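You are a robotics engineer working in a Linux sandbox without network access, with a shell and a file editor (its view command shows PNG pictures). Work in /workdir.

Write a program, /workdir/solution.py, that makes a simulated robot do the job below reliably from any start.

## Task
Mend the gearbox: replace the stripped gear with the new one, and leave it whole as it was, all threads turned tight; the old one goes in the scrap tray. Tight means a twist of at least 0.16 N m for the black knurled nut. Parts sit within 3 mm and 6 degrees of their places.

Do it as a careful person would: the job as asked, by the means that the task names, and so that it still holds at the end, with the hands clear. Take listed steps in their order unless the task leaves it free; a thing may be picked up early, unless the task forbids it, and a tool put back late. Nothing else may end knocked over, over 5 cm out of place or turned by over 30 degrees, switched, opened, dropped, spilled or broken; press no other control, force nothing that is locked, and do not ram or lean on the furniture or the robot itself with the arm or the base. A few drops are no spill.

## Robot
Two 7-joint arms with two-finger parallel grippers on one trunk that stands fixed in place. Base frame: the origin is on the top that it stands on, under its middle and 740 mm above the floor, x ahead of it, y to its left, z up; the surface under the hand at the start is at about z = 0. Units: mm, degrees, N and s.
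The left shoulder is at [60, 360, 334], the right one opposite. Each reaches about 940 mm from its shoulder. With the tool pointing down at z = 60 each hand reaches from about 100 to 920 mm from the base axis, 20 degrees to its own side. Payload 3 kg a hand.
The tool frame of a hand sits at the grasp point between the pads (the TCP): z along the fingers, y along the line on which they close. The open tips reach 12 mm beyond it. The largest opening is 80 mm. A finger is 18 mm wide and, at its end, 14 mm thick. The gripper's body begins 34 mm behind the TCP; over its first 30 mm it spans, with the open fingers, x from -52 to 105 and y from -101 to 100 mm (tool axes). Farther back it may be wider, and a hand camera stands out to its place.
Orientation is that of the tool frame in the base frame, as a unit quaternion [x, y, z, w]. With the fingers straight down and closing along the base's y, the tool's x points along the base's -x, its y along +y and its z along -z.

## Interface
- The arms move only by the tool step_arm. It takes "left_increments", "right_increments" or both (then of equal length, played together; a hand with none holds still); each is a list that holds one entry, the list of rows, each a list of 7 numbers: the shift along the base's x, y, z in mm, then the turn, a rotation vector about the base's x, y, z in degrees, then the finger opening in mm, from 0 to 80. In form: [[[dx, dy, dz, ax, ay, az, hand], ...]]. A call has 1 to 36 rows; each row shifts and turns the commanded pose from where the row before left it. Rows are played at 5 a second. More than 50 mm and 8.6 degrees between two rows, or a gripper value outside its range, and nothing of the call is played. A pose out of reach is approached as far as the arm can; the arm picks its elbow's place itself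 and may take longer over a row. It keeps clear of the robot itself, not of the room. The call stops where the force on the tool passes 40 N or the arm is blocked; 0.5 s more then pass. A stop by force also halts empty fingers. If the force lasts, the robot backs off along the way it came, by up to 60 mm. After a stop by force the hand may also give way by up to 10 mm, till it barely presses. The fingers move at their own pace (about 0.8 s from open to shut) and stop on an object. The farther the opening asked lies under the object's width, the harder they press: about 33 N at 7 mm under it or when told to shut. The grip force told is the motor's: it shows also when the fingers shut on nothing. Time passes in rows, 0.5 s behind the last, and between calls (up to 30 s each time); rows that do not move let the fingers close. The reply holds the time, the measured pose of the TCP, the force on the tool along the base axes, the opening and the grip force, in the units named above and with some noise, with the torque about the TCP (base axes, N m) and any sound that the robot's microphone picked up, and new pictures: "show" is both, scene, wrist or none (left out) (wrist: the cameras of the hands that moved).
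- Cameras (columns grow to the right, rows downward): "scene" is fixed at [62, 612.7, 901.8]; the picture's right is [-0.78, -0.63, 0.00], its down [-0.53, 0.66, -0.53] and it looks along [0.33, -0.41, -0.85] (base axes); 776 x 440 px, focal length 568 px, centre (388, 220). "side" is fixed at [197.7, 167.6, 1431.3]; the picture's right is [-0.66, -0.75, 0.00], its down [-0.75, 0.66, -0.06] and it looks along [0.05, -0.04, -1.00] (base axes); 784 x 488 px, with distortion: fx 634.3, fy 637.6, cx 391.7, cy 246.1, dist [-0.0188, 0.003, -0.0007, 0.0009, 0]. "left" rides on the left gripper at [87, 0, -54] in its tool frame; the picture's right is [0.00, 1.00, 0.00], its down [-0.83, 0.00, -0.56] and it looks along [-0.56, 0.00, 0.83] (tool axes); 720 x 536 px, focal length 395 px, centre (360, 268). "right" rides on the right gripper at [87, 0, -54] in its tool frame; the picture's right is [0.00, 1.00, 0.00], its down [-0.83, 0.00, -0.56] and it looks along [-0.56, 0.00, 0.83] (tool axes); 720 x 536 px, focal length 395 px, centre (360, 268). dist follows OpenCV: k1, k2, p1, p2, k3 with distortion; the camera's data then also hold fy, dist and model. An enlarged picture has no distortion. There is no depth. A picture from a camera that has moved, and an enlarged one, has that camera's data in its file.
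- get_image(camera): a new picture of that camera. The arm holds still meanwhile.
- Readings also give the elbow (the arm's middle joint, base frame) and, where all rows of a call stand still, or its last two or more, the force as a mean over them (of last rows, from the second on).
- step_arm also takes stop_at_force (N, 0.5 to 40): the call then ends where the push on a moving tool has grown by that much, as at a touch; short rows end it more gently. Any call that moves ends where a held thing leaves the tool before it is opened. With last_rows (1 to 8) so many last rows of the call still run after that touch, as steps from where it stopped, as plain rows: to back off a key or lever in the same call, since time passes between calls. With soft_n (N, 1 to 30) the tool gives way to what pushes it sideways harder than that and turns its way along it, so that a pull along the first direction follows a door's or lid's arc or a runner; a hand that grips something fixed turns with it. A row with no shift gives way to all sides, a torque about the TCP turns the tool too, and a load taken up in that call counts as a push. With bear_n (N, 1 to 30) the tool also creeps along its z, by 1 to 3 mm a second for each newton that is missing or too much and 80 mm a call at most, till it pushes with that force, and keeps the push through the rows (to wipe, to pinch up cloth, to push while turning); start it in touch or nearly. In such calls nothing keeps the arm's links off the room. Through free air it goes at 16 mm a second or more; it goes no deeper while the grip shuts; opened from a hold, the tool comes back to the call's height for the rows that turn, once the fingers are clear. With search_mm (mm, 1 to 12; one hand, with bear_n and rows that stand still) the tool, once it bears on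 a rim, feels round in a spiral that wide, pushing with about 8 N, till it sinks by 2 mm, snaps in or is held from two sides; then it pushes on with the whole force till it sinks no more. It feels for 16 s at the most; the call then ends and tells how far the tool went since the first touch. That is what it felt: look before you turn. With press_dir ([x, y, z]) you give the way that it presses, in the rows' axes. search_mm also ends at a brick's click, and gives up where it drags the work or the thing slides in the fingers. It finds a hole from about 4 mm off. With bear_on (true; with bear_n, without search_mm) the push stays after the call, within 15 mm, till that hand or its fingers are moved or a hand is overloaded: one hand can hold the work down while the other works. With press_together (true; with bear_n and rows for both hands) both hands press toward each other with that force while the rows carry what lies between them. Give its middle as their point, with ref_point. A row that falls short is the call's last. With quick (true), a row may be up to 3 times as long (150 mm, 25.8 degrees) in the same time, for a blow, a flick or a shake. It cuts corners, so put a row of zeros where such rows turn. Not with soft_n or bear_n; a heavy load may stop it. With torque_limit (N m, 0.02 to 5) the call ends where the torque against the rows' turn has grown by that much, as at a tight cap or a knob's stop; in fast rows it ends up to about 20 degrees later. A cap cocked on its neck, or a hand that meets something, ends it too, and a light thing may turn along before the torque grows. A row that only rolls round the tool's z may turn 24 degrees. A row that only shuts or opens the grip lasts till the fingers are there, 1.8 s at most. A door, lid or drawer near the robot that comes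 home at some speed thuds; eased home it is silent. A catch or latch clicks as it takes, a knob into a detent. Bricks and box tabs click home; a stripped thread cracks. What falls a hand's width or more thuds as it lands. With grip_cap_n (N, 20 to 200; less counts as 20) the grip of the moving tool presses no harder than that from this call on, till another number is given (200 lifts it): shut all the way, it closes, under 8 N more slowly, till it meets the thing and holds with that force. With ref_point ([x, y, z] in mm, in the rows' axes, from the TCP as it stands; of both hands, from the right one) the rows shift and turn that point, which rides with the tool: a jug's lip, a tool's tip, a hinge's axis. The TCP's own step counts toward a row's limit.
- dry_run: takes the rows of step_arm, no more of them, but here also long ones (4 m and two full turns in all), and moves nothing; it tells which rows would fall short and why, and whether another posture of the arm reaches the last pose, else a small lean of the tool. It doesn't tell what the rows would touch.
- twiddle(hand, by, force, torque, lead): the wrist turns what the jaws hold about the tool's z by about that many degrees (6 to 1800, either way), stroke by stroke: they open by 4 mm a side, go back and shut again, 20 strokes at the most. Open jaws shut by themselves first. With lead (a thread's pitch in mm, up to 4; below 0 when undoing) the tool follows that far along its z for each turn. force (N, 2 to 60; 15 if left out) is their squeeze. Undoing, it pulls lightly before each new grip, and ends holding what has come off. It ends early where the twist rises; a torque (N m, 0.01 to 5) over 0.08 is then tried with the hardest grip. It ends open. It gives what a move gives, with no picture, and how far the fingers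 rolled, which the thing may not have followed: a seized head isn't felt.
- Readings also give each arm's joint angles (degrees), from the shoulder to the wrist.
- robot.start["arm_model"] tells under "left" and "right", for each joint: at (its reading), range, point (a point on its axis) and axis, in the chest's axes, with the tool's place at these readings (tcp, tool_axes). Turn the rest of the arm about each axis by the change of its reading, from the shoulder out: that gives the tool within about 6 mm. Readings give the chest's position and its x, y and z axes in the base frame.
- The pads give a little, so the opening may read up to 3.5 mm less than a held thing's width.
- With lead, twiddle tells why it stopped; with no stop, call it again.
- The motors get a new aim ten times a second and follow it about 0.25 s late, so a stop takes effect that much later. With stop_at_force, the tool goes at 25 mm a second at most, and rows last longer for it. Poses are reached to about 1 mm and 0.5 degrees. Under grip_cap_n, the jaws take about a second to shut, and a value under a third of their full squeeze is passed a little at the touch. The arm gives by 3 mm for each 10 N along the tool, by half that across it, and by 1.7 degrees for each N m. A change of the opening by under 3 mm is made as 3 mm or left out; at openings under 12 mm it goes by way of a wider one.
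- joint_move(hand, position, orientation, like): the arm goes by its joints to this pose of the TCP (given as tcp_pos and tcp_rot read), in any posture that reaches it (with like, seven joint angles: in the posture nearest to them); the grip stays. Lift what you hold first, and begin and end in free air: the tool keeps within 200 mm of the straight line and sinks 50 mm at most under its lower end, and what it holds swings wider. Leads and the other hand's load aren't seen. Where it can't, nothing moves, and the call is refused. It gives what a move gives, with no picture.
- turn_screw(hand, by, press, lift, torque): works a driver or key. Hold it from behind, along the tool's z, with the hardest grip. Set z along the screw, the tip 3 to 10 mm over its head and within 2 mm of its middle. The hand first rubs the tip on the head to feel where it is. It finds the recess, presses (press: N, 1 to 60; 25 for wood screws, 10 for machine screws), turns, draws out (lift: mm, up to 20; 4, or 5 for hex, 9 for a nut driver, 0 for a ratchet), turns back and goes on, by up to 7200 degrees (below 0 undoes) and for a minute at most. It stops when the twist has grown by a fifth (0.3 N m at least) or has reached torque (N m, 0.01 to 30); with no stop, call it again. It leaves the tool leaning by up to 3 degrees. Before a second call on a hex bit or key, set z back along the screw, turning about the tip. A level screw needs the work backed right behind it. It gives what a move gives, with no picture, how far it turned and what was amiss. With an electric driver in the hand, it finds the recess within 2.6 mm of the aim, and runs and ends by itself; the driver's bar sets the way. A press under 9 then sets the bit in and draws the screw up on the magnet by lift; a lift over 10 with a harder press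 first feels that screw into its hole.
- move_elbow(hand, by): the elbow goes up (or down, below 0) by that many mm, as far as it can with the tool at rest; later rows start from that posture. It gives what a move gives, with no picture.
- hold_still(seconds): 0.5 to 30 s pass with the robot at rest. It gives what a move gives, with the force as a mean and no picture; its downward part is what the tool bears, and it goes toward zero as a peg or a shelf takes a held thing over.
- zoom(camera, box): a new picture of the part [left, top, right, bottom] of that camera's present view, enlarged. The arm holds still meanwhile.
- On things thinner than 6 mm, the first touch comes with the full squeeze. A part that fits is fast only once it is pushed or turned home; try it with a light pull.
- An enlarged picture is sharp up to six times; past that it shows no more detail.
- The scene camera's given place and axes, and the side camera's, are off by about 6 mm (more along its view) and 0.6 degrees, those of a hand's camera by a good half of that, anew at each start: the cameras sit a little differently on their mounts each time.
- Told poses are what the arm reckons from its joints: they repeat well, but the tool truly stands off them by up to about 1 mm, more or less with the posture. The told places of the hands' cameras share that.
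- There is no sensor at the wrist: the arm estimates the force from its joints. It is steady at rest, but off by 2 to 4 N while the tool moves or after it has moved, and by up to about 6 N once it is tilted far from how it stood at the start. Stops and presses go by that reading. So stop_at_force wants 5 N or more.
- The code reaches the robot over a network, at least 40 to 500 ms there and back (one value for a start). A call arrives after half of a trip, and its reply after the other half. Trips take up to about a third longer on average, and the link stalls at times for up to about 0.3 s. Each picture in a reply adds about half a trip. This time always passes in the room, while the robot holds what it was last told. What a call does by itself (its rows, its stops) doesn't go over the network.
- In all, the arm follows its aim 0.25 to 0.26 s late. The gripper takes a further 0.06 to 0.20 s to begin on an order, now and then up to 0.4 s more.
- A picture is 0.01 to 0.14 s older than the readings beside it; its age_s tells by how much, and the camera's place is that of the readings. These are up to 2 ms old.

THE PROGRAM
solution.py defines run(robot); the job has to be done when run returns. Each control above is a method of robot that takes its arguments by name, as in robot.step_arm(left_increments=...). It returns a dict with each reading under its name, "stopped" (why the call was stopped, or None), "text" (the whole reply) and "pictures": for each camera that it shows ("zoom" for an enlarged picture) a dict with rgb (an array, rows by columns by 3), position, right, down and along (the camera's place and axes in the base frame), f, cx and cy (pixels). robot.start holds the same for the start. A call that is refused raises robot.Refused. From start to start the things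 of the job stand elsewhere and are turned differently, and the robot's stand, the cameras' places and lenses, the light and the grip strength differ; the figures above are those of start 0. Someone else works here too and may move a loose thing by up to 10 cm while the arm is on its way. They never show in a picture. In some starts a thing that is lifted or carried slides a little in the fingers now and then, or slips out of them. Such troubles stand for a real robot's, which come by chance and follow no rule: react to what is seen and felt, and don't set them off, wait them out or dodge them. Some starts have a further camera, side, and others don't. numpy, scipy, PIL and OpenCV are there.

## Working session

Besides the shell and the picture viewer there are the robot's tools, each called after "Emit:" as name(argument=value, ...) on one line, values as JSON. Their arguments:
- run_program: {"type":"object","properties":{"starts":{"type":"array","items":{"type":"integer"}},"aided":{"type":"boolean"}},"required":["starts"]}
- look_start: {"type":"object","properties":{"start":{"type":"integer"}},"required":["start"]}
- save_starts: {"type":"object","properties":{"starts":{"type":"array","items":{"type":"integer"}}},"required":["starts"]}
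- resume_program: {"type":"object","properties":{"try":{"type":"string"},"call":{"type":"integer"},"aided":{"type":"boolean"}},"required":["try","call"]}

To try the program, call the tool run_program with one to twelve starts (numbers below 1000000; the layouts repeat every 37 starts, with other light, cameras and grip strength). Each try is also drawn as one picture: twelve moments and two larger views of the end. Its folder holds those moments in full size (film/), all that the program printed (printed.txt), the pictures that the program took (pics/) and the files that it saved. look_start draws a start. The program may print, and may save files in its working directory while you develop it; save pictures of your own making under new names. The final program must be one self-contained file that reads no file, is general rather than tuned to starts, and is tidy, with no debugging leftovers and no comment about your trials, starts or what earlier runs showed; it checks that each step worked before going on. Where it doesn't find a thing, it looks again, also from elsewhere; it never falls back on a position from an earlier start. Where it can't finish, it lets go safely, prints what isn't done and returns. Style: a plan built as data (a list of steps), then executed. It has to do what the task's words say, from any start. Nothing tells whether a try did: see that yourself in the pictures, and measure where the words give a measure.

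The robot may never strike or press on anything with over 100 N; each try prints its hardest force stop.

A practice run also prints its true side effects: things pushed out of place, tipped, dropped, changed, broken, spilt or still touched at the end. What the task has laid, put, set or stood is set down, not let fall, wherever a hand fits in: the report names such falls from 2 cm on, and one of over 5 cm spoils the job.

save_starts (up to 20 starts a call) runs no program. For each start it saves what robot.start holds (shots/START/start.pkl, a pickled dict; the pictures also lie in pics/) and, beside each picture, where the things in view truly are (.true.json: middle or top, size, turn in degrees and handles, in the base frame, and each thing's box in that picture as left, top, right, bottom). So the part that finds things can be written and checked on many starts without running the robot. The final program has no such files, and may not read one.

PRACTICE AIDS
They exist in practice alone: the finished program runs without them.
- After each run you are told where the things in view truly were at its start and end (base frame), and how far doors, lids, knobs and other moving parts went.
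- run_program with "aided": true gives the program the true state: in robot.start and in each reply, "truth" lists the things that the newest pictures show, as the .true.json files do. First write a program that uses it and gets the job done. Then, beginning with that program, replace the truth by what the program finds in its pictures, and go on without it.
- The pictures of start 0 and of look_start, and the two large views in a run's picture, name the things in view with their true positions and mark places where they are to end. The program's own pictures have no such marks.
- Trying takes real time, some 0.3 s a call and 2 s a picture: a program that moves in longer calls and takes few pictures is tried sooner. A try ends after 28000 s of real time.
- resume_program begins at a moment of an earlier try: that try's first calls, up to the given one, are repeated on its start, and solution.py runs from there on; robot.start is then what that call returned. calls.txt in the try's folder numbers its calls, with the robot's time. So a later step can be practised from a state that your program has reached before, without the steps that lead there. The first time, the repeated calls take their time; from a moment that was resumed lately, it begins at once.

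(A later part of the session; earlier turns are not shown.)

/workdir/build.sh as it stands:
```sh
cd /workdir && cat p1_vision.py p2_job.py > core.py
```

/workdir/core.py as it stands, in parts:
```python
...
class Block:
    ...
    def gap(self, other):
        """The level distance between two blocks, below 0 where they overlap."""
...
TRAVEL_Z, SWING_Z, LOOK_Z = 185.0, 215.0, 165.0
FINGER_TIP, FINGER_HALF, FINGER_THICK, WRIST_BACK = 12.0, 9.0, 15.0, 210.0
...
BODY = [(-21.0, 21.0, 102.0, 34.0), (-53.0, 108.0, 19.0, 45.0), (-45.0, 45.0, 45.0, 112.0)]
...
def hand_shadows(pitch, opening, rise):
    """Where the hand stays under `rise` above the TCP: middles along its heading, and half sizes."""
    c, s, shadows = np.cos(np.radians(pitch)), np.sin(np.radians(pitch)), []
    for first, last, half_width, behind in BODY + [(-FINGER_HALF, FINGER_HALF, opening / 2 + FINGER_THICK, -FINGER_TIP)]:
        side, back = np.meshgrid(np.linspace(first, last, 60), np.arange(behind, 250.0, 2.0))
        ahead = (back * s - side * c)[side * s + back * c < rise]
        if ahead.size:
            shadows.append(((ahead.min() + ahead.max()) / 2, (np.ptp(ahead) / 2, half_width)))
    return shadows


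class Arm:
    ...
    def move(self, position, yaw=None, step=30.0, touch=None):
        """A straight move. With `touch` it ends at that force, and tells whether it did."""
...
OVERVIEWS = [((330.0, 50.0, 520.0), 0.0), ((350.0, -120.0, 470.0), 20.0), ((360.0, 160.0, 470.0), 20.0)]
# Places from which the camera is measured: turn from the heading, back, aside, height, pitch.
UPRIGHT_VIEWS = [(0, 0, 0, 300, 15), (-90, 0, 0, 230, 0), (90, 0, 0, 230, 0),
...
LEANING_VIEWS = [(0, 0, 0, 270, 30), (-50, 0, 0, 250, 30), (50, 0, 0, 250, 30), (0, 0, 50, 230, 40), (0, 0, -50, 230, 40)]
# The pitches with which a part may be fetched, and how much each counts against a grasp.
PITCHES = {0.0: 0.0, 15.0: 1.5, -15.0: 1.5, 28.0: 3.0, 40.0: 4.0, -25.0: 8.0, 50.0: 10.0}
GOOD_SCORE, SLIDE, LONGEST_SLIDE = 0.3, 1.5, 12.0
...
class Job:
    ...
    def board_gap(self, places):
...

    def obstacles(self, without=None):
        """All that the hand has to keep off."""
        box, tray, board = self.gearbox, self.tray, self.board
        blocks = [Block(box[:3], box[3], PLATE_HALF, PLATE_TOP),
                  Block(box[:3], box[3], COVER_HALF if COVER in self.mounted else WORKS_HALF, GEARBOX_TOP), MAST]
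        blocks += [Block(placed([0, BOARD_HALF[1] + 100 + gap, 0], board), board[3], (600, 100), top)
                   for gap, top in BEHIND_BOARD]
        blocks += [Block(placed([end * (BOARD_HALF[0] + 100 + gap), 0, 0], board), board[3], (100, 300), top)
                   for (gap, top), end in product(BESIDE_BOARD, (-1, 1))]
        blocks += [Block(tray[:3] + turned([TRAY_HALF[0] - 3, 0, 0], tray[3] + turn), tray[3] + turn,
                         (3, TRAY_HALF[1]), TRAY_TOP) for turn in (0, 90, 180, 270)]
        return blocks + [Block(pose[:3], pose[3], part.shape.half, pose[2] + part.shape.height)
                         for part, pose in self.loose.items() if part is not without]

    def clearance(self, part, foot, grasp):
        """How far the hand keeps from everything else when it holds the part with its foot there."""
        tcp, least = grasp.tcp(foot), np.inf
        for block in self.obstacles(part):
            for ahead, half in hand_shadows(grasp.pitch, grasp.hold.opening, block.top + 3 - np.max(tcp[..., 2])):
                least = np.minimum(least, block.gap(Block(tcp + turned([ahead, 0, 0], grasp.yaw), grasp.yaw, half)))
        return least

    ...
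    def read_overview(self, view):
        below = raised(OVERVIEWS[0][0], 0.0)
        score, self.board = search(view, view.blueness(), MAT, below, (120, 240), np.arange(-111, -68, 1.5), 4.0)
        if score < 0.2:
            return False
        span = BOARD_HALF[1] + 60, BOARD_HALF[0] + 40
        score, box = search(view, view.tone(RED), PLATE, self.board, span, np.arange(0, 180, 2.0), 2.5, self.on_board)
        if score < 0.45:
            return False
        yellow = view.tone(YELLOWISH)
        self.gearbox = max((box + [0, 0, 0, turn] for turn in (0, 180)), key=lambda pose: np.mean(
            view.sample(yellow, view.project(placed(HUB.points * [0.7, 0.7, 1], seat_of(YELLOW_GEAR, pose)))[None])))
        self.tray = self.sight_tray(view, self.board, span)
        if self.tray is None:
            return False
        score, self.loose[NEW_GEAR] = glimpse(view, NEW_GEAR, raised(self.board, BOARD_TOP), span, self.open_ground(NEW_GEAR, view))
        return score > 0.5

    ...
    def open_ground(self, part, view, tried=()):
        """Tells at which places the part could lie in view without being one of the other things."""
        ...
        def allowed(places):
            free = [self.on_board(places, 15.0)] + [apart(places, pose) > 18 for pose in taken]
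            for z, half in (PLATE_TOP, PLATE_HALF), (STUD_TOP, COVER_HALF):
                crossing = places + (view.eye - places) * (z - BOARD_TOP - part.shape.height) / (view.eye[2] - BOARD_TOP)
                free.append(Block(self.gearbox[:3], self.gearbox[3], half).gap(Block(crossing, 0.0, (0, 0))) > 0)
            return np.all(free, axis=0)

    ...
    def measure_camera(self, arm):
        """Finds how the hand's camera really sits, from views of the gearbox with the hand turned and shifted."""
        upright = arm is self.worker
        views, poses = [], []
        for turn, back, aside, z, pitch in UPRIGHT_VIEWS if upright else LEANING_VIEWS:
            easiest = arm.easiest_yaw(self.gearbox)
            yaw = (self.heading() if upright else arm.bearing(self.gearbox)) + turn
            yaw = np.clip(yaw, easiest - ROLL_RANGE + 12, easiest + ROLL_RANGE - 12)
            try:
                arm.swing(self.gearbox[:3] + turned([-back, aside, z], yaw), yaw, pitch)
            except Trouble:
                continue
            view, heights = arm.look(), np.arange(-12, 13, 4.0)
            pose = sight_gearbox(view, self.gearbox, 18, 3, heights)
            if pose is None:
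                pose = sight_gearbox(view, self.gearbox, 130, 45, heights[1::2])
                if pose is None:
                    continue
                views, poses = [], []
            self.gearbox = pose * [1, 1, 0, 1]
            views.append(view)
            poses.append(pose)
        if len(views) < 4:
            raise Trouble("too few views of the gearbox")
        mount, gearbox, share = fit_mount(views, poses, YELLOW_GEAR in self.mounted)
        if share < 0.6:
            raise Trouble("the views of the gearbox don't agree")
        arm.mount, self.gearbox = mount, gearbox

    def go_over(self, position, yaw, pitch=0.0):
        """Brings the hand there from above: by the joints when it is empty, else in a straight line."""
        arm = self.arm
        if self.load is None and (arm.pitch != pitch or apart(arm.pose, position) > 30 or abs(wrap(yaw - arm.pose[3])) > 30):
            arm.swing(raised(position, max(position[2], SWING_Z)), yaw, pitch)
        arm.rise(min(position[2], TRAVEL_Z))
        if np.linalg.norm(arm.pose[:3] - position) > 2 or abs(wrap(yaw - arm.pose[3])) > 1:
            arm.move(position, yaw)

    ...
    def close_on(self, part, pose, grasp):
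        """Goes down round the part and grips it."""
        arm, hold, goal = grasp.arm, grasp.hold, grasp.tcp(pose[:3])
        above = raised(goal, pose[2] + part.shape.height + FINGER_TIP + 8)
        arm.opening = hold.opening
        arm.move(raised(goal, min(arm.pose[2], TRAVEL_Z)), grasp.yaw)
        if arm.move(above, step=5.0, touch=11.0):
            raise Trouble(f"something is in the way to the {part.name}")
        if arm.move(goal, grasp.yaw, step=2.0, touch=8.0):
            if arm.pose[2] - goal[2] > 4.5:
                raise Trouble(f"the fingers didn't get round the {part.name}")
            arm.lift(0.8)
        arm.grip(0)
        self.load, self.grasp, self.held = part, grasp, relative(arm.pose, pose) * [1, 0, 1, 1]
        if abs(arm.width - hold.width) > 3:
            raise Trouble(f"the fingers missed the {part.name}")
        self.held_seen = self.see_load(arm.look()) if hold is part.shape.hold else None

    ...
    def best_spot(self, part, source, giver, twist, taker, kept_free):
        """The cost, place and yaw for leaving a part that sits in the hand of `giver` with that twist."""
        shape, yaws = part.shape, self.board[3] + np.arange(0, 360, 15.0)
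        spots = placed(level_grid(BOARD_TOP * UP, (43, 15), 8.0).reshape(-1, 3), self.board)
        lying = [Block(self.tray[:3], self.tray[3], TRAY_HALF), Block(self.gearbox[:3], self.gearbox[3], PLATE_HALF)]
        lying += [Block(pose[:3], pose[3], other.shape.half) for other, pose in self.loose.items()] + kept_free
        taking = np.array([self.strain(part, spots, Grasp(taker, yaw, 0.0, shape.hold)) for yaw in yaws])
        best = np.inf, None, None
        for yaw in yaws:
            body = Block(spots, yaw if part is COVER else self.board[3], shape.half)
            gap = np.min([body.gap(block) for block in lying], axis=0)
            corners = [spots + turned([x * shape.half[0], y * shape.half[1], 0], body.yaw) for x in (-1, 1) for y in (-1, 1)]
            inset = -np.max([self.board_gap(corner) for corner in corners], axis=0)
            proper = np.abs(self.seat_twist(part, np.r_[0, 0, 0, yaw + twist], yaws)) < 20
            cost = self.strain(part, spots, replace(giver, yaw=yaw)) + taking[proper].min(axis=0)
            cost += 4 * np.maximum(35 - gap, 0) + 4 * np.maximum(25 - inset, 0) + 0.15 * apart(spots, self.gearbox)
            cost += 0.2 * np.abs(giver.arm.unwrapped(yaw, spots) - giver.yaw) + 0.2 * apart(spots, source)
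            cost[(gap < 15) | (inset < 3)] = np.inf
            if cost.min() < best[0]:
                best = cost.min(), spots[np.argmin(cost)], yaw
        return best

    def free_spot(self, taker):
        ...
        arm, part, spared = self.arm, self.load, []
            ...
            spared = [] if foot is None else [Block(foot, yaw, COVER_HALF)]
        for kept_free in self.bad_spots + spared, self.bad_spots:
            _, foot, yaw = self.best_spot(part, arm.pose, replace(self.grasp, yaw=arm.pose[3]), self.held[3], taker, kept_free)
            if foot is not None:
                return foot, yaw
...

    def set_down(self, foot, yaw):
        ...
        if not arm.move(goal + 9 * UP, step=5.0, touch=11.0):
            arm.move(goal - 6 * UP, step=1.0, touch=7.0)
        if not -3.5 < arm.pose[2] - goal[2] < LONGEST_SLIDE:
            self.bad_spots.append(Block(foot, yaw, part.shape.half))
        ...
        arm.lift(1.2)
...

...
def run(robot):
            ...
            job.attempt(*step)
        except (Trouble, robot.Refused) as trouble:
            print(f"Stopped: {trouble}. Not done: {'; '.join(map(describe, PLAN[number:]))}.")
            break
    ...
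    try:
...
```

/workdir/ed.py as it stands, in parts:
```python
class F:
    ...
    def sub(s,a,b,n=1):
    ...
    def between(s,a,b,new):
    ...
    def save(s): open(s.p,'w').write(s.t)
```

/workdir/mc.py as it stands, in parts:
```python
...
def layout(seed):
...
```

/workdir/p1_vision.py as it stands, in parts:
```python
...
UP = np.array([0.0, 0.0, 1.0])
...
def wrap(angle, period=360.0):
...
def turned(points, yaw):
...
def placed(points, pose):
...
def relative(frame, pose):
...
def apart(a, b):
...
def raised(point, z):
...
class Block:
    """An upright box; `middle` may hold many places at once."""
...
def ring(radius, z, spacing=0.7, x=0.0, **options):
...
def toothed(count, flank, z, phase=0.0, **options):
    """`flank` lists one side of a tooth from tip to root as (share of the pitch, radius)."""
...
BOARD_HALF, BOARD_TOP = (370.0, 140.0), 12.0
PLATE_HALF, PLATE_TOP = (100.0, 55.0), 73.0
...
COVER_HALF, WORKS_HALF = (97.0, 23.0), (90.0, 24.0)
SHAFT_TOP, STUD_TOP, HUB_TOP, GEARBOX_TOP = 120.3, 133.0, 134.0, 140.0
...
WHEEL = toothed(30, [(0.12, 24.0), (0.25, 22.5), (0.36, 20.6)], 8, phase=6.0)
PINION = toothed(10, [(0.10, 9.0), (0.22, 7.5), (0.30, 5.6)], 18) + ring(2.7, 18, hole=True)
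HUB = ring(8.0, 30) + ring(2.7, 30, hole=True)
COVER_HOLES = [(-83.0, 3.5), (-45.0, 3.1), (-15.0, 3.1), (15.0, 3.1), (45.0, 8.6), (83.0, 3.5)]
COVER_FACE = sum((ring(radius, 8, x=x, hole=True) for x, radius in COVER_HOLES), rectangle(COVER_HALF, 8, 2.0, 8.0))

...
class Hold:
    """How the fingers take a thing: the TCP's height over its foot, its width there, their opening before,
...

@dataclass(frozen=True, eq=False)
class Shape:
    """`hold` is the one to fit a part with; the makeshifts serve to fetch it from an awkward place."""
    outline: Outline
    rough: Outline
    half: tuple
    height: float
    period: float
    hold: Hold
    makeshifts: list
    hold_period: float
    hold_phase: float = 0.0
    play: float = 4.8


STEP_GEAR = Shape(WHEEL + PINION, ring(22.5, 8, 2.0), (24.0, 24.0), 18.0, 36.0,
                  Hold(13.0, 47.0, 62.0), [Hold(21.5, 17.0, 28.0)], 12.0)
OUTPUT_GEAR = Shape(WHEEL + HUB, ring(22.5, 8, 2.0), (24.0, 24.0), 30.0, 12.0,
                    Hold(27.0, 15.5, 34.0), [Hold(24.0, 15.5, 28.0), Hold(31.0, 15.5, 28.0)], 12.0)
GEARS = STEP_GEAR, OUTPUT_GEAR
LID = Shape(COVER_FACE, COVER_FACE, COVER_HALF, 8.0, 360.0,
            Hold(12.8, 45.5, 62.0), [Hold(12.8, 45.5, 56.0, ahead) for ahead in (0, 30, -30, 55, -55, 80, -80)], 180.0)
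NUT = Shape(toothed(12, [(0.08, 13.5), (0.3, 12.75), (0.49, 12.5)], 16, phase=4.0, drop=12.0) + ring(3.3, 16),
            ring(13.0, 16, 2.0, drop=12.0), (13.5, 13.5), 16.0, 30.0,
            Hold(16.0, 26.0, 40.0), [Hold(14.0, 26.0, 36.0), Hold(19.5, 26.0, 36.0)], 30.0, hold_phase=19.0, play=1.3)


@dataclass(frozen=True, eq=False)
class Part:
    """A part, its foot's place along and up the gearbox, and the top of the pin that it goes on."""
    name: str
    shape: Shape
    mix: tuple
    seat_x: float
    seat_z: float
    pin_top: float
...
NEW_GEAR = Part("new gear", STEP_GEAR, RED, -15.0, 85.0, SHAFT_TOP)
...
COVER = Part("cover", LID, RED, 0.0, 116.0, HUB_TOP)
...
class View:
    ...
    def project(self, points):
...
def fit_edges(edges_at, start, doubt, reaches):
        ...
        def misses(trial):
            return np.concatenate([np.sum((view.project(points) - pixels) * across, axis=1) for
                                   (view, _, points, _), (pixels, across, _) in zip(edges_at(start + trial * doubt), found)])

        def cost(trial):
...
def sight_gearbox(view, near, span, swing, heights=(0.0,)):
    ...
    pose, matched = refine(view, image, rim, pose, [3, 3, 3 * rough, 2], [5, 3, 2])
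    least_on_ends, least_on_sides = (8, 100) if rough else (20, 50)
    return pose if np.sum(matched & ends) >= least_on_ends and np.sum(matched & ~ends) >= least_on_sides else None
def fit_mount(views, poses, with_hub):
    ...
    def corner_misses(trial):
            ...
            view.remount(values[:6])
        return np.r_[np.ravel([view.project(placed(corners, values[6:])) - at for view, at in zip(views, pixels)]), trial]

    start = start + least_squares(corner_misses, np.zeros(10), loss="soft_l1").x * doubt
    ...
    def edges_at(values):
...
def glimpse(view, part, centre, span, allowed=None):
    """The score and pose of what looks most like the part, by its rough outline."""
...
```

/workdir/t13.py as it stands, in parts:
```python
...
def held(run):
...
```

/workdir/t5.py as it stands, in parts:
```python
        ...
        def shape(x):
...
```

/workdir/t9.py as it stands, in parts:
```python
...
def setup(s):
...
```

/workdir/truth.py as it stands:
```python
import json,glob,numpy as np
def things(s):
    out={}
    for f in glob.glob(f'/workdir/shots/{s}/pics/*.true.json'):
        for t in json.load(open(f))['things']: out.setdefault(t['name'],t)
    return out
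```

```bash
cd /workdir && cat ed.py t26.py t36.py mc.py; ls runs | cut -c1-3 | uniq -c
```

```text
class F:
    def __init__(s,p): s.p=p;s.t=open(p).read()
    def sub(s,a,b,n=1):
        assert s.t.count(a)==n,(s.t.count(a),a)
        s.t=s.t.replace(a,b)
    def between(s,a,b,new):
        i=s.t.index(a);j=s.t.index(b,i);s.t=s.t[:i]+new+s.t[j:]
    def save(s): open(s.p,'w').write(s.t)
import glob,sys,numpy as np
from lib0 import readlog
from core import *
np.set_printoptions(precision=0,suppress=True,linewidth=200)
H={'new gear':(24,24),'green gear':(24,24),'yellow output gear':(24,24),'stripped gear':(24,24),'clear gear cover':COVER_HALF,'black knurled nut':(13.5,13.5),'gearbox frame':PLATE_HALF,'scrap tray':TRAY_HALF}
for d in sorted(glob.glob('runs/02[4-9]_*')+glob.glob('runs/0[3-9]?_*')):
    try: L=readlog(d+'/log.pkl')
    except: continue
    last={};board=None;op=80
    for i,(n,kw,rep) in enumerate(L):
        T=rep.get('truth')
        if not T: continue
        cur={}
        for t in T:
            c=t.get('centre') or t.get('middle')
            if t['name']=='gearbox repair kit board': board=np.r_[c,t['yaw']]
            if t['name'] in H and c: cur.setdefault(t['name'],[]).append(np.r_[c,t['yaw']])
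        for nme,ps in cur.items():
            for p in ps:
                if nme in last and len(ps)==len(last[nme]) and (nme!='black knurled nut' or len(ps)==2):
                    q=min(last[nme],key=lambda q:np.linalg.norm(q[:3]-p[:3]))
                    if apart(p,q)>12 and abs(p[2]-q[2])<3 and p[2]<80:
                        B=Block(p[:3],p[3] if 'cover' in nme else 0,H[nme])
                        gaps={k[:9]:int(B.gap(Block(o[:3],o[3] if H[k][0]>30 else 0,H[k]))) for k,os in {**last,**cur}.items() for o in os if o is not p and (o[2]<40 or k=='gearbox frame')}
                        print(d[5:],i,nme,'d',int(apart(p,q)),'dyaw',p[3]-q[3],p[:2],'edge',board is not None and int(Block(board[:3],board[3],BOARD_HALF).gap(Block(p[:3],board[3],(0,0)))),sorted(gaps.items(),key=lambda x:x[1])[:2])
        for k,v in cur.items():
            if k!='black knurled nut' or len(v)==2: last[k]=v
import glob,re,numpy as np,pickle
from core import *
np.set_printoptions(precision=0,suppress=True,linewidth=200)
def load(f):
    F=open(f,'rb');out=[]
    while 1:
        try: x=pickle.load(F)
        except EOFError: return out
        if isinstance(x,tuple) and len(x)==3: x[2].pop('pictures',None);out.append(x)
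import sys
for f in sorted(sum((glob.glob('runs/%s*/log.pkl'%a) for a in sys.argv[1:]),[])):
    L=load(f);tg=w=0;pg=np.zeros(3)
    for i,(n,kw,rep) in enumerate(L):
        if 'grip_cap_n' in kw and n=='step_arm':
            h='left' if 'left_increments' in kw else 'right'
            if kw[h+'_increments'][0][0][6]==0: tg=rep['t'];pg=np.array(rep[h+'_tcp_pos']);w=rep[h+'_opening']
        if 'left the tool' in (rep.get('stopped') or ''):
            h='left' if 'left_increments' in kw else 'right';p=np.array(rep[h+'_tcp_pos'])
            T0=L[i-1][2].get('truth') or [];T=next((x[2]['truth'] for x in L[i:] if x[2].get('truth')),[])
            g=[t for t in T if t['name']=='gearbox frame']
            q=relative(np.r_[g[0]['centre'],g[0]['yaw']],np.r_[p,0])[:2] if g else ''
            c=min((t for t in T if 'centre' in t and ('gear' in t['name'] or 'nut' in t['name']) and 'gearbox' not in t['name']),key=lambda t:apart(t['centre'],p),default=None)
            print(f[5:17],i,'dt%.0f'%(rep['t']-tg),'w%.0f'%w,'from z%.0f'%pg[2],'d%.0f'%apart(p,pg),'z%.0f'%p[2],'rel',q,c and (c['name'][:12],round(apart(c['centre'],p)),c['centre'][2],c.get('tilt')))
# Monte Carlo of the planner on random layouts
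import pickle,time,sys,cv2,collections
from core import *
from t9 import R,draw,mont
from multiprocessing import Pool
cv2.setNumThreads(1)
np.set_printoptions(precision=0,suppress=True,linewidth=200)
START=pickle.load(open('/workdir/shots/0/start.pkl','rb'))
def corners(b): return np.array([b.middle+turned([x*b.half[0],y*b.half[1],0],b.yaw) for x in(-1,1) for y in(-1,1)])
def layout(seed):
    g=np.random.default_rng(seed);r=R();r.start=START;J=Job(r);U=g.uniform
    J.board=np.r_[U(305,352),U(-53,153),0,U(-94,-86)];J.tray=compose(J.board,np.r_[295,65,0,0.])
    while 1:
        J.gearbox=compose(J.board,np.r_[U(-170,104),U(-55,64),0,np.clip(g.normal(0,20),-48,45)]);B=Block(J.gearbox[:3],J.gearbox[3],PLATE_HALF)
        n=compose(J.board,np.r_[U(-290,36),U(-124,-46),12,U(0,360)])
        if -105<J.gearbox[1]<175 and J.gearbox[0]>254 and n[0]>220 and J.board_gap(corners(B)).max()<0 and B.gap(Block(J.tray[:3],J.tray[3],TRAY_HALF))>10 and B.gap(Block(n[:3],J.gearbox[3],(24,24)))>8: break
    J.loose[NEW_GEAR]=n;J.worker=J.arm=max(J.left,J.right,key=J.stud_reach)
    return J,g
def moved(J,part,g,count):
    p0=J.loose[part];out=[]
    for _ in range(200):
        p=p0+np.r_[turned([g.uniform(45,100),0,0],g.uniform(0,360)),g.normal(0,6)]
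        B=Block(p[:3],p[3] if part is COVER else J.board[3],part.shape.half)
        oth=[Block(J.tray[:3],J.tray[3],TRAY_HALF),Block(J.gearbox[:3],J.gearbox[3],PLATE_HALF)]+[Block(q[:3],q[3],o.shape.half) for o,q in J.loose.items() if o is not part]
        gaps=J.board_gap(corners(B))
        if (gaps.max()>0 if p0[2]>5 else gaps.min()<0) or min(B.gap(o) for o in oth)<2: continue
        J.loose[part]=p;G=J.choose_grasp(part);J.cases.append((part.name,{k.name:v for k,v in J.loose.items()}))
        if G is None and hasattr(J,'choose_drag'): out.append((part.name,'drag' if J.choose_drag(part) else 'none',p))
        else: out.append((part.name,'none' if G is None else 'tight' if J.clearance(part,p[:3],G)<1 else 'ok' if G.arm is J.worker and not G.pitch else 'lean',p))
        if len(out)==count: break
    J.loose[part]=p0;return out
def plan(s):
    J,g=layout(s);J.cases=[('first',{'new gear':J.loose[NEW_GEAR]})];o=[J.worker.side[0]];M=[];bad=None
    try:
        G=J.choose_grasp(NEW_GEAR);p=J.loose[NEW_GEAR]
        if G is None: raise Trouble('no grasp of the new gear')
        if G.hold is not NEW_GEAR.shape.hold or G.arm is not J.worker:
            M+=moved(J,NEW_GEAR,g,3)
            a=J.arm=G.arm;a.pitch=G.pitch;a.pose=np.r_[p[:3],G.yaw];del J.loose[NEW_GEAR];J.load=NEW_GEAR;J.grasp=G;J.held=np.r_[0,0,0,p[3]-G.yaw]
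            f,y=J.free_spot(J.worker);J.loose[NEW_GEAR]=np.r_[f,y+J.held[3]]
        a=J.arm=J.worker;a.pitch=0
        for part in (OUTPUT_NUT,MOTOR_NUT,COVER,YELLOW_GEAR,GREEN_GEAR):
            a.pose=np.r_[seat_of(part,J.gearbox)[:3],J.heading()];J.load=part;J.grasp=Grasp(a,0.,0.,part.shape.hold);del J.mounted[part];J.held=np.r_[0,0,0,J.gearbox[3]-a.pose[3]-part.shape.hold_phase]
            f,y=J.free_spot(a);o.append((part.name,int(J.clearance(part,f,Grasp(a,y,0.,part.shape.hold))),f[2]));J.loose[part]=np.r_[f,y+J.held[3]]
        im=draw(J)
        if max(J.tray_spot(OLD_GEAR,a)[0],J.tray_spot(OLD_GEAR,J.other(a))[0])<-3: raise Trouble('tray')
        for part in (NEW_GEAR,GREEN_GEAR,YELLOW_GEAR,COVER,MOTOR_NUT,OUTPUT_NUT):
            G=J.choose_grasp(part)
            if G is None: raise Trouble('no grasp of '+part.name)
            if G.arm is not a or G.pitch: o.append(('again',0,12))
            M+=moved(J,part,g,4);del J.loose[part]
    except Trouble as e: bad=str(e);im=draw(J)
    return s,bad,o,M,im[40:460,80:1040],J.cases
if __name__=='__main__':
    t=time.time()
    with Pool(2) as P: out=P.map(plan,range(int(sys.argv[1]),int(sys.argv[2])),1)
    print(collections.Counter(b for _,b,*_ in out),[s for s,b,*_ in out if b],'%.0f s'%(time.time()-t))
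    sp=[x for _,_,o,*_ in out for x in o[1:]]
    print('on table',collections.Counter(n for n,c,z in sp if z<5),'tight<8',collections.Counter(n for n,c,z in sp if c<8))
    C=collections.Counter((n,k) for *_,M,_,_ in out for n,k,p in M)
    for n in sorted({n for n,k in C}): print(n,{k:v for (m,k),v in C.items() if m==n})
    B=[(s,im) for s,b,_,_,im,_ in out if b][:16] or [(s,im) for s,b,_,_,im,_ in out][:16]
    mont([im for _,im in B],4,'v/m.png',480,[str(s) for s,_ in B])
    pickle.dump([x[:4]+x[5:] for x in out],open('v/mc.pkl','wb'))
      1 003
      1 004
      1 005
      1 006
      1 007
      1 008
      1 009
      1 010
      1 011
      1 012
      1 013
      1 014
      1 015
      1 016
      1 017
      1 018
      1 019
      3 020
     12 021
      1 022
      3 023
      6 024
      6 025
     12 026
     12 027
      2 028
      1 029
      1 030
     12 031
      8 032
```

```bash
cd /workdir && python3 t26.py | cut -c1-150 | tail -32; python3 t36.py 024 025 026 027 031 | cut -c1-150
```

```text
024_start13 312 clear gear cover d 96 dyaw -7.0 [280. 187.] edge -93 [('gearbox f', 93), ('black knu', 127)]
024_start29 365 yellow output gear d 49 dyaw 0.0 [ 239. -116.] edge -44 [('gearbox f', 36), ('scrap tra', 79)]
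026_start40 322 black knurled nut d 97 dyaw -21.0 [ 350. -114.] edge -108 [('scrap tra', 106), ('stripped ', 136)]
026_start42 272 new gear d 84 dyaw 3.0 [418. 361.] edge -44 [('yellow ou', 78), ('black knu', 125)]
026_start45 230 new gear d 95 dyaw -2.0 [289. 152.] edge -87 [('clear gea', 22), ('yellow ou', 99)]
026_start47 245 new gear d 74 dyaw 0.0 [270. 265.] edge -85 [('clear gea', 56), ('gearbox f', 116)]
027_start53 21 new gear d 88 dyaw -8.0 [287. 243.] edge -110 [('gearbox f', 154), ('scrap tra', 419)]
027_start55 400 clear gear cover d 61 dyaw -2.0 [287. -64.] edge -94 [('gearbox f', 2), ('black knu', 80)]
027_start58 268 yellow output gear d 63 dyaw 2.0 [ 327. -136.] edge -123 [('scrap tra', 14), ('stripped ', 45)]
027_start59 346 clear gear cover d 63 dyaw -1.0 [412. 299.] edge -61 [('black knu', 19), ('gearbox f', 98)]
027_start88 331 clear gear cover d 93 dyaw 0.0 [439. 328.] edge -28 [('black knu', 81), ('gearbox f', 123)]
028_start3 23 new gear d 88 dyaw 5.0 [ 234. -112.] edge -55 [('scrap tra', 97), ('gearbox f', 158)]
031_start102 261 new gear d 80 dyaw -4.0 [283. 312.] edge -80 [('clear gea', 85), ('gearbox f', 190)]
031_start104 285 new gear d 55 dyaw 2.0 [313.  61.] edge -106 [('yellow ou', 9), ('gearbox f', 16)]
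031_start107 246 new gear d 30 dyaw -3.0 [270.  16.] edge -82 [('yellow ou', 19), ('clear gea', 23)]
031_start109 245 new gear d 68 dyaw 4.0 [427. -23.] edge -60 [('scrap tra', 40), ('gearbox f', 44)]
032_start32 147 black knurled nut d 115 dyaw -160.0 [449.  27.] edge -9 [('gearbox f', 34), ('black knu', 88)]
032_start32 181 yellow output gear d 37 dyaw 116.0 [290. 200.] edge -108 [('gearbox f', -1), ('new gear', 13)]
024_start29/ 421 dt998 w0 from z0 d397 z175 rel [-176.  -50.] ('black knurle', 1, 20.0, 0)
026_start40/ 163 dt2 w45 from z128 d0 z147 rel [1. 0.] ('clear gear c', 0, 120.0, 0)
026_start42/ 106 dt14 w26 from z147 d292 z40 rel [-124.  207.] ('black knurle', 1, 20.0, 0)
026_start45/ 358 dt2 w45 from z25 d0 z122 rel [-233.  -13.] ('clear gear c', 2, 16.0, 0)
026_start48/ 319 dt2 w46 from z26 d0 z115 rel [-169.  114.] ('clear gear c', 1, 16.0, 0)
026_start48/ 349 dt9 w46 from z25 d203 z159 rel [0. 0.] ('clear gear c', 0, 120.0, 0)
027_start55/ 341 dt2 w46 from z26 d1 z186 rel [  -9. -129.] ('green gear', 1, 21.0, 0)
027_start58/ 199 dt8 w47 from z108 d139 z184 rel [ 69. 129.] ('green gear', 6, 21.0, 0)
027_start59/ 106 dt17 w26 from z146 d271 z97 rel [-165.  108.] ('black knurle', 1, 20.0, 0)
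027_start59/ 503 dt3 w26 from z28 d0 z185 rel [-162.  107.] ('black knurle', 1, 20.0, 0)
027_start74/ 210 dt16 w15 from z130 d228 z54 rel [-181.  -34.] ('yellow outpu', 0, 27.0, 0)
027_start88/ 23 dt4 w16 from z35 d98 z185 rel [-245. -101.] ('new gear', 6, 21.0, 0)
027_start88/ 244 dt19 w47 from z98 d206 z40 rel [154. 119.] ('stripped gea', 0, 25.0, 0)
031_start100 95 dt10 w26 from z147 d78 z185 rel [161.  -2.] ('black knurle', 6, 20.0, 0)
031_start104 275 dt14 w16 from z36 d170 z48 rel [ -56. -146.] ('new gear', 0, 21.0, 0)
031_start104 314 dt4 w46 from z25 d47 z185 rel [ -29. -106.] ('new gear', 39, 21.0, 0)
031_start105 398 dt9 w15 from z43 d174 z83 rel [167.  52.] ('yellow outpu', 1, 27.0, 0)
031_start105 468 dt2 w45 from z25 d0 z121 rel [-154.  110.] ('clear gear c', 2, 16.0, 0)
031_start108 149 dt10 w26 from z147 d100 z115 rel [-182.  -14.] ('black knurle', 1, 20.0, 0)
031_start108 313 dt4 w47 from z25 d60 z185 rel [  7. -86.] ('green gear', 28, 21.0, 0)
031_start108 421 dt2 w46 from z25 d1 z155 rel [ 134. -118.] ('clear gear c', 6, 16.0, 0)
031_start110 241 dt4 w47 from z98 d0 z128 rel [-16.   0.] ('stripped gea', 1, 94.0, 0)
031_start111 288 dt24 w16 from z32 d277 z185 rel [-132.  -46.] ('new gear', 7, 27.0, 15)
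```

```bash
cd /workdir && cp p1_vision.py p1_v032.bak && cp p2_job.py p2_v032.bak && cat > e33.py <<'E'
from ed import F
f=F('p1_vision.py')
f.sub("(8, 100) if rough else (20, 50)","(10, 45) if rough else (20, 50)")
f.between("@dataclass(frozen=True, eq=False)\nclass Shape:","@dataclass(frozen=True, eq=False)\nclass Part:",'''@dataclass(frozen=True, eq=False)
class Shape:
    """`tiers` lists half sizes and tops from the foot up. `hold` is the one to fit a part with;
    the makeshifts serve to fetch it from an awkward place."""
    outline: Outline
    rough: Outline
    tiers: list
    period: float
    hold: Hold
    makeshifts: list
    hold_period: float
    hold_phase: float = 0.0
    play: float = 4.8

    @property
    def half(self):
        return self.tiers[0][0]

    @property
    def height(self):
        return self.tiers[-1][1]


STEP_GEAR = Shape(WHEEL + PINION, ring(22.5, 8, 2.0), [((24.0, 24.0), 8.0), ((9.0, 9.0), 18.0)], 36.0,
                  Hold(13.0, 47.0, 62.0), [Hold(21.5, 17.0, 28.0), Hold(23.5, 17.0, 28.0)], 12.0)
OUTPUT_GEAR = Shape(WHEEL + HUB, ring(22.5, 8, 2.0), [((24.0, 24.0), 8.0), ((8.0, 8.0), 30.0)], 12.0,
                    Hold(27.0, 15.5, 34.0), [Hold(24.0, 15.5, 28.0), Hold(31.0, 15.5, 28.0)], 12.0)
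GEARS = STEP_GEAR, OUTPUT_GEAR
LID = Shape(COVER_FACE, COVER_FACE, [(COVER_HALF, 8.0)], 360.0, Hold(12.8, 45.5, 62.0),
            [Hold(12.8, 45.5, 56.0, ahead) for ahead in (0, 30, -30, 55, -55, 80, -80)], 180.0)
NUT = Shape(KNURL + ring(3.3, 16), ring(13.0, 16, 2.0, drop=12.0), [((13.5, 13.5), 16.0)], 30.0,
            Hold(16.0, 26.0, 40.0), [Hold(14.0, 26.0, 36.0), Hold(19.5, 26.0, 36.0)], 30.0, hold_phase=19.0, play=1.3)


''')
f.sub("HUB = ring(8.0, 30) + ring(2.7, 30, hole=True)\n","HUB = ring(8.0, 30) + ring(2.7, 30, hole=True)\nKNURL = toothed(12, [(0.08, 13.5), (0.3, 12.75), (0.49, 12.5)], 16, phase=4.0, drop=12.0)\n")
f.sub('''            return np.concatenate([np.sum((view.project(points) - pixels) * across, axis=1) for
                                   (view, _, points, _), (pixels, across, _) in zip(edges_at(start + trial * doubt), found)])
''','''            pairs = zip(edges_at(start + trial * doubt), found)
            return np.concatenate([np.sum((view.project(points) - pixels) * across, axis=1)
                                   for (view, _, points, _), (pixels, across, _) in pairs])
''')
f.sub('''        return np.r_[np.ravel([view.project(placed(corners, values[6:])) - at for view, at in zip(views, pixels)]), trial]
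''','''        misses = [view.project(placed(corners, values[6:])) - at for view, at in zip(views, pixels)]
        return np.r_[np.ravel(misses), trial]
''')
f.save()

f=F('p2_job.py')
f.sub('''    for first, last, half_width, behind in BODY + [(-FINGER_HALF, FINGER_HALF, opening / 2 + FINGER_THICK, -FINGER_TIP)]:
''','''    fingers = -FINGER_HALF, FINGER_HALF, opening / 2 + FINGER_THICK, -FINGER_TIP
    for first, last, half_width, behind in BODY + [fingers]:
''')
f.between("# Places from which the camera is measured","# The pitches with which",'''# Places from which the camera is measured: turn from the heading, back, aside, height, pitch. The last two are spares.
UPRIGHT_VIEWS = [(0, 0, 0, 300, 15), (-90, 0, 0, 230, 0), (90, 0, 0, 230, 0), (0, 20, 70, 230, 0),
                 (0, 20, -70, 230, 0), (0, 45, 0, SWING_Z, 0), (-60, 0, 0, 260, 0), (60, 0, 0, 260, 0)]
LEANING_VIEWS = [(0, 0, 0, 270, 30), (-50, 0, 0, 250, 30), (50, 0, 0, 250, 30), (0, 0, 50, 230, 40),
                 (0, 0, -50, 230, 40), (-35, 0, 0, 240, 40), (35, 0, 0, 240, 40)]
''')
f.sub('''        upright = arm is self.worker
        views, poses = [], []
        for turn, back, aside, z, pitch in UPRIGHT_VIEWS if upright else LEANING_VIEWS:
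''','''        upright = arm is self.worker
        places, views, poses, yaws = UPRIGHT_VIEWS if upright else LEANING_VIEWS, [], [], []
        for turn, back, aside, z, pitch in places:
            if len(views) == len(places) - 2:
                break
''')
f.sub('''                views, poses = [], []
            self.gearbox = pose * [1, 1, 0, 1]
            views.append(view)
            poses.append(pose)
        if len(views) < 4:
''','''                views, poses, yaws = [], [], []
            self.gearbox = pose * [1, 1, 0, 1]
            views.append(view)
            poses.append(pose)
            yaws.append(yaw)
        if len(views) < 4 or np.ptp(yaws) < 45:
''')
f.sub('''    def obstacles(self, without=None):
        """All that the hand has to keep off."""''','''    def obstacles(self, without, yaw):
        """All that the hand has to keep off; round things are boxed in with that yaw."""''')
f.sub('''        return blocks + [Block(pose[:3], pose[3], part.shape.half, pose[2] + part.shape.height)
                         for part, pose in self.loose.items() if part is not without]''','''        return blocks + [Block(pose[:3], pose[3] if part is COVER else yaw, half, pose[2] + top)
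                         for part, pose in self.loose.items() if part is not without for half, top in part.shape.tiers]''')
f.sub("for block in self.obstacles(part):","for block in self.obstacles(part, grasp.yaw):")
f.sub("            if arm.pose[2] - goal[2] > 4.5:\n","            if arm.pose[2] - goal[2] > (4.5 if hold is part.shape.hold else 8.0):\n")
f.sub('''            arm.move(goal - 6 * UP, step=1.0, touch=7.0)
        if not -3.5 < arm.pose[2] - goal[2] < LONGEST_SLIDE:''','''            arm.move(goal - 9 * UP, step=1.0, touch=7.0)
        if not -7.0 < arm.pose[2] - goal[2] < LONGEST_SLIDE:''')
f.sub('''        score, self.loose[NEW_GEAR] = glimpse(view, NEW_GEAR, raised(self.board, BOARD_TOP), span, self.open_ground(NEW_GEAR, view))
''','''        allowed = self.open_ground(NEW_GEAR, view)
        score, self.loose[NEW_GEAR] = glimpse(view, NEW_GEAR, raised(self.board, BOARD_TOP), span, allowed)
''')
f.sub('''            for z, half in (PLATE_TOP, PLATE_HALF), (STUD_TOP, COVER_HALF):
                crossing = places + (view.eye - places) * (z - BOARD_TOP - part.shape.height) / (view.eye[2] - BOARD_TOP)
''','''            rays = (view.eye - places) / (view.eye[2] - BOARD_TOP)
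            for z, half in (PLATE_TOP, PLATE_HALF), (STUD_TOP, COVER_HALF):
                crossing = places + rays * (z - BOARD_TOP - part.shape.height)
''')
f.sub('''        if self.load is None and (arm.pitch != pitch or apart(arm.pose, position) > 30 or abs(wrap(yaw - arm.pose[3])) > 30):
''','''        far = arm.pitch != pitch or apart(arm.pose, position) > 30 or abs(wrap(yaw - arm.pose[3])) > 30
        if far and self.load is None:
''')
f.sub('''            corners = [spots + turned([x * shape.half[0], y * shape.half[1], 0], body.yaw) for x in (-1, 1) for y in (-1, 1)]
            inset = -np.max([self.board_gap(corner) for corner in corners], axis=0)
''','''            corners = turned([[x, y, 0] for x, y in product(*[(-half, half) for half in shape.half])], body.yaw)
            inset = -np.max([self.board_gap(spots + corner) for corner in corners], axis=0)
''')
f.sub('''        for kept_free in self.bad_spots + spared, self.bad_spots:
            _, foot, yaw = self.best_spot(part, arm.pose, replace(self.grasp, yaw=arm.pose[3]), self.held[3], taker, kept_free)
''','''        giver = replace(self.grasp, yaw=arm.pose[3])
        for kept_free in self.bad_spots + spared, self.bad_spots:
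            _, foot, yaw = self.best_spot(part, arm.pose, giver, self.held[3], taker, kept_free)
''')
f.sub('''        except (Trouble, robot.Refused) as trouble:
            print(f"Stopped''','''        except Exception as trouble:
            print(f"Stopped''')
f.sub('''    except (Trouble, robot.Refused) as trouble:
        print(f"The hands''','''    except Exception as trouble:
        print(f"The hands''')
f.save()
E
python3 e33.py && sh build.sh && awk 'length>120{print FILENAME":"FNR": "length}' core.py; grep -n "obstacles(" *.py | grep -v -e core.py -e p2_job -e '^e[0-9]' | head; cat t8.py | head -40
```

```text
t9.py:22:    for b in J.obstacles(): box(im,b,(0,0,0))
# offline planning over all layouts
import pickle,time,sys,cv2
from core import *
from t9 import *
from multiprocessing import Pool
np.set_printoptions(precision=0,suppress=True,linewidth=200)
def plan(s):
    J=setup(s);t0=time.time();o=[J.worker.side[0]];im=draw(J)
    try:
        G=J.choose_grasp(NEW_GEAR);p=J.loose[NEW_GEAR]
        o.append('%s h%d p%d y%d c%d'%(G.arm.side[0],G.hold.height,G.pitch,wrap(G.yaw-G.arm.bearing(p)),J.clearance(NEW_GEAR,p[:3],G)))
        if G.hold is not NEW_GEAR.shape.hold or G.arm is not J.worker:
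            a=J.arm=G.arm;a.pitch=G.pitch;a.pose=np.r_[p[:3],G.yaw];del J.loose[NEW_GEAR];J.load=NEW_GEAR;J.grasp=G;J.held=np.r_[0,0,0,p[3]-G.yaw]
            f,y=J.free_spot(J.worker);o.append('st%d c%d'%(apart(f,p),J.clearance(NEW_GEAR,f,replace(G,yaw=y))));J.loose[NEW_GEAR]=np.r_[f,y+J.held[3]]
        a=J.arm=J.worker;a.pitch=0
        for part in (OUTPUT_NUT,MOTOR_NUT,COVER,YELLOW_GEAR,GREEN_GEAR):
            a.pose=np.r_[seat_of(part,J.gearbox)[:3],J.heading()];J.load=part;J.grasp=Grasp(a,0.,0.,part.shape.hold);del J.mounted[part];J.held=np.r_[0,0,0,J.gearbox[3]-a.pose[3]-part.shape.hold_phase]
            f,y=J.free_spot(a);o.append('%d/r%d/c%d'%(apart(f,a.pose),apart(f,a.shoulder),J.clearance(part,f,Grasp(a,y,0.,part.shape.hold))));J.loose[part]=np.r_[f,y+J.held[3]]
        im=draw(J)
        o.append('tray %.0f %.0f |'%(J.tray_spot(OLD_GEAR,a)[0],J.tray_spot(OLD_GEAR,J.other(a))[0]))
        for part in (NEW_GEAR,GREEN_GEAR,YELLOW_GEAR,COVER,MOTOR_NUT,OUTPUT_NUT):
            G=J.choose_grasp(part);o.append('%s%d'%('' if G.arm is a and not G.pitch else '!',J.clearance(part,J.loose[part][:3],G)));del J.loose[part]
    except Trouble as e: o.append(str(e))
    return s,o+['%.1fs'%(time.time()-t0)],im[40:460,80:1040]
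with Pool(2) as P: out=P.map(plan,range(37))
for s,o,im in out: print(s,*o)
mont([im for _,_,im in out[:20]],4,'v/m.png',480)
```

```bash
cd /workdir && sed -i 's/J.obstacles()/J.obstacles(None,0.)/' t9.py && time python3 t8.py | cut -c1-170 | awk 'NR%3==1' ; python3 t8.py | grep -c -e '!' -e 'room' ; timeout 500 python3 mc.py 0 60
```

```text
0 r l h21 p40 y-25 c24 st168 c24 176/r480/c25 131/r742/c28 189/r372/c28 122/r419/c20 185/r634/c13 tray 9 9 | 7 13 20 28 28 25 2.5s
3 r r h13 p0 y31 c65 135/r465/c31 185/r527/c25 240/r431/c26 153/r437/c30 278/r348/c25 tray 9 9 | 22 19 35 26 25 31 2.0s
6 r l h23 p28 y-3 c14 st390 c37 132/r363/c24 125/r703/c25 226/r708/c25 121/r436/c25 192/r436/c23 tray 9 9 | 21 23 25 25 25 24 2.6s
9 l l h21 p40 y-12 c22 st457 c29 141/r605/c24 268/r364/c24 229/r348/c25 122/r535/c24 263/r670/c25 tray 9 9 | 10 27 18 25 24 24 2.5s
12 l l h13 p0 y-51 c36 336/r410/c32 296/r362/c26 194/r392/c30 145/r644/c24 223/r456/c20 tray 9 9 | 36 20 25 30 26 32 2.1s
15 r r h21 p-15 y34 c38 st393 c24 124/r440/c28 137/r503/c25 213/r669/c28 118/r432/c28 188/r666/c15 tray 9 9 | 26 15 28 28 25 28 2.8s
18 r r h21 p-15 y-48 c18 st170 c29 161/r432/c25 167/r508/c25 204/r376/c25 275/r365/c42 264/r336/c24 tray 9 6 | 22 24 43 40 25 26 2.8s
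21 r r h13 p0 y65 c6 255/r708/c27 252/r520/c24 215/r367/c25 147/r630/c27 162/r351/c19 tray 9 9 | 6 19 27 25 24 27 2.3s
24 l l h21 p40 y-10 c115 st171 c32 154/r408/c27 189/r359/c27 191/r414/c33 118/r648/c26 244/r317/c27 tray 9 9 | 25 30 26 33 27 27 2.6s
27 r l h21 p40 y-33 c19 st137 c54 172/r514/c24 131/r707/c22 207/r678/c26 127/r440/c26 160/r335/c18 tray 9 9 | 38 18 16 28 22 17 2.9s
30 r r h21 p-15 y64 c25 st101 c37 128/r364/c24 176/r420/c26 217/r663/c35 234/r691/c16 197/r330/c16 tray 9 9 | 24 16 16 35 26 24 2.7s
33 l l h21 p40 y-17 c66 st254 c22 144/r491/c29 269/r361/c26 216/r366/c30 127/r569/c26 329/r302/c22 tray 9 9 | 26 22 14 30 26 29 2.7s
36 r l h21 p40 y-23 c32 st449 c26 142/r461/c25 194/r513/c15 207/r706/c25 131/r566/c26 217/r413/c16 tray 9 9 | 24 17 26 25 15 23 2.6s
0
Counter({None: 53, 'no grasp of the new gear': 6, 'there is no room for the green gear': 1}) [18, 36, 37, 39, 40, 50, 53] 171 s
on table Counter() tight<8 Counter({'green gear': 1})
cover {'tight': 2, 'ok': 127, 'none': 4, 'lean': 75}
green gear {'ok': 90, 'lean': 115, 'none': 4, 'tight': 3}
new gear {'ok': 165, 'lean': 149, 'tight': 1, 'none': 5}
nut at the motor's end {'lean': 67, 'ok': 133, 'none': 7, 'tight': 5}
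nut at the output end {'ok': 136, 'none': 9, 'tight': 7, 'lean': 60}
yellow gear {'ok': 146, 'lean': 63, 'tight': 2, 'none': 1}
real	0m51.463s
user	1m36.447s
sys	0m0.211s
```

View /workdir/v/m.png

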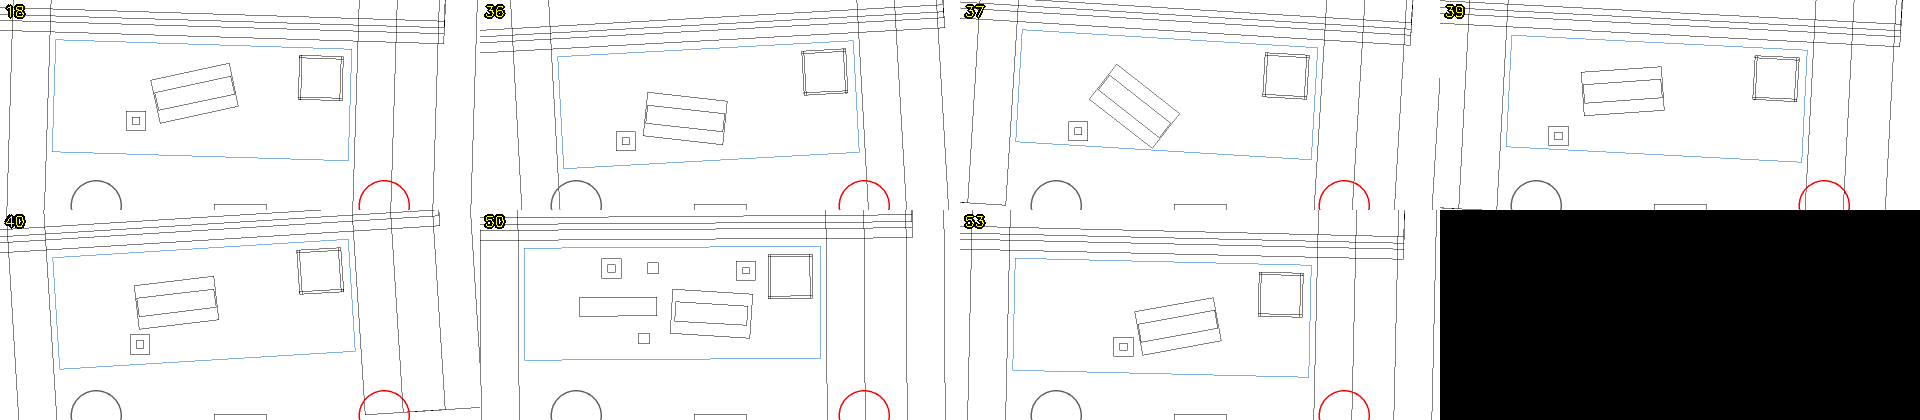

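```bash
cd /workdir && cat t9.py; cat > t39.py <<'E'
from mc import *
for s in [18, 36, 37, 39, 40, 50, 53]:
    J,g=layout(s);p=J.loose[NEW_GEAR]
    print(s,J.worker.side,'board',J.board,'box',J.gearbox,'new',p,'gap',Block(J.gearbox[:3],J.gearbox[3],PLATE_HALF).gap(Block(p[:3],J.gearbox[3],(24,24))).round(),'rel',relative(J.gearbox,p)[:2])
import t9
print('real')
for s in range(37):
    J=t9.setup(s);p=J.loose[NEW_GEAR];gap=Block(J.gearbox[:3],J.gearbox[3],PLATE_HALF).gap(Block(p[:3],J.gearbox[3],(24,24))).round()
    if gap<45: print(s,J.worker.side,'box',J.gearbox,'new',p,'gap',gap,'rel',relative(J.gearbox,p)[:2])
E
python3 t39.py
```

```text
import pickle,sys,cv2
from core import *
from truth import things
from mont import mont
class R: pass
def setup(s):
    T=things(s);r=R();r.start=pickle.load(open(f'/workdir/shots/{s}/start.pkl','rb'));J=Job(r)
    g=T['gearbox frame'];J.gearbox=np.r_[g['centre'][:2],0,g['yaw']]
    tr=T.get('scrap tray') or T.get('scrap')
    J.tray=np.r_[(tr.get('centre') or tr['top'])[:2],0,tr['yaw']]
    J.board=np.r_[placed([-295,-65,0],J.tray),tr['yaw']]
    n=T['new gear'];J.loose[NEW_GEAR]=np.r_[n['centre'][:2],12,n['yaw']]
    J.worker=J.arm=max(J.left,J.right,key=J.stud_reach)
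    return J
def px(p): return (int(560-p[1]*.8),int(500-p[0]*.8))
def box(im,b,c):
    P=[px(b.middle+turned([x*b.half[0],y*b.half[1],0],b.yaw)) for x,y in((1,1),(1,-1),(-1,-1),(-1,1))]
    cv2.polylines(im,[np.array(P)],True,c,1)
def draw(J):
    im=np.full((560,1120,3),255,np.uint8)
    box(im,Block(J.board[:3],J.board[3],BOARD_HALF),(200,100,0))
    for b in J.obstacles(None,0.): box(im,b,(0,0,0))
    for a in J.left,J.right: cv2.circle(im,px(a.shoulder),50,(0,0,255) if a is J.worker else (99,99,99),2)
    return im
if __name__=='__main__':
  ims=[];S=[0,1,4,5,6,35]
  for s in S:
    J=setup(s);im=draw(J);a=J.worker
    spots=placed(level_grid(BOARD_TOP*UP,(35,12),10.0).reshape(-1,3),J.board)
    ok=np.zeros(len(spots),bool);rr=ok.copy()
    for yaw in np.arange(0,360,15.):
        rr|=a.reaches(spots,yaw)
        ok|=a.reaches(spots,yaw)&(J.clearance(COVER,spots,Grasp(a,yaw,0.))>10)
    for p,o,r in zip(spots,ok,rr): cv2.circle(im,px(p),2,(0,180,0) if o else (0,200,255) if r else (200,200,200),-1)
    ims.append(im)
  mont(ims,2,'v/m.png',900,list(map(str,S)))
18 right board [324.  95.   0. -92.] box [342. 113.   0. -78.] new [273. 260.  12.  51.] gap 34.0 rel [-158.  -36.]
36 right board [313.  29.   0. -87.] box [279.  87.   0. -96.] new [222. 236.  12. 248.] gap 18.0 rel [-142.  -73.]
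37 right board [338.  83.   0. -93.] box [ 309.  164.    0. -128.] new [247. 305.  12.  66.] gap 57.0 rel [ -73. -136.]
39 right board [329.  58.   0. -93.] box [347. 143.   0. -86.] new [235. 304.  12. 246.] gap 44.0 rel [-168. -101.]
40 right board [339.  90.   0. -86.] box [343. 159.   0. -83.] new [239. 250.  12.  43.] gap 14.0 rel [-103.  -93.]
50 right board [342. 119.   0. -90.] box [316.  22.   0. -93.] new [260. 387.  12.  55.] gap 237.0 rel [-361.  -78.]
53 right board [306.  95.   0. -91.] box [284.  55.   0. -80.] new [233. 191.  12. -26.] gap 19.0 rel [-143.  -26.]
real
4 right box [332.  46.   0. -85.] new [222.  41.  12. 137.] gap 31.0 rel [  -5. -110.]
8 left box [384. -78.   0. -87.] new [ 265.   60.   12. -165.] gap 33.0 rel [-144. -112.]
10 right box [273.  21.   0. -94.] new [272. 178.  12.  33.] gap 33.0 rel [-157.  -12.]
17 right box [364. 119.   0. -81.] new [227. 226.  12. -50.] gap 40.0 rel [-127. -119.]
18 right box [363. 135.   0. -91.] new [255.  96.  12. -54.] gap 28.0 rel [  41. -107.]
20 right box [338. 100.   0. -98.] new [ 221.  134.   12. -141.] gap 42.0 rel [ -17. -121.]
23 right box [348.  86.   0. -82.] new [240.  51.  12. -82.] gap 33.0 rel [  20. -112.]
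25 right box [349.  78.   0. -82.] new [233. 207.  12. -23.] gap 20.0 rel [-144.  -97.]
```

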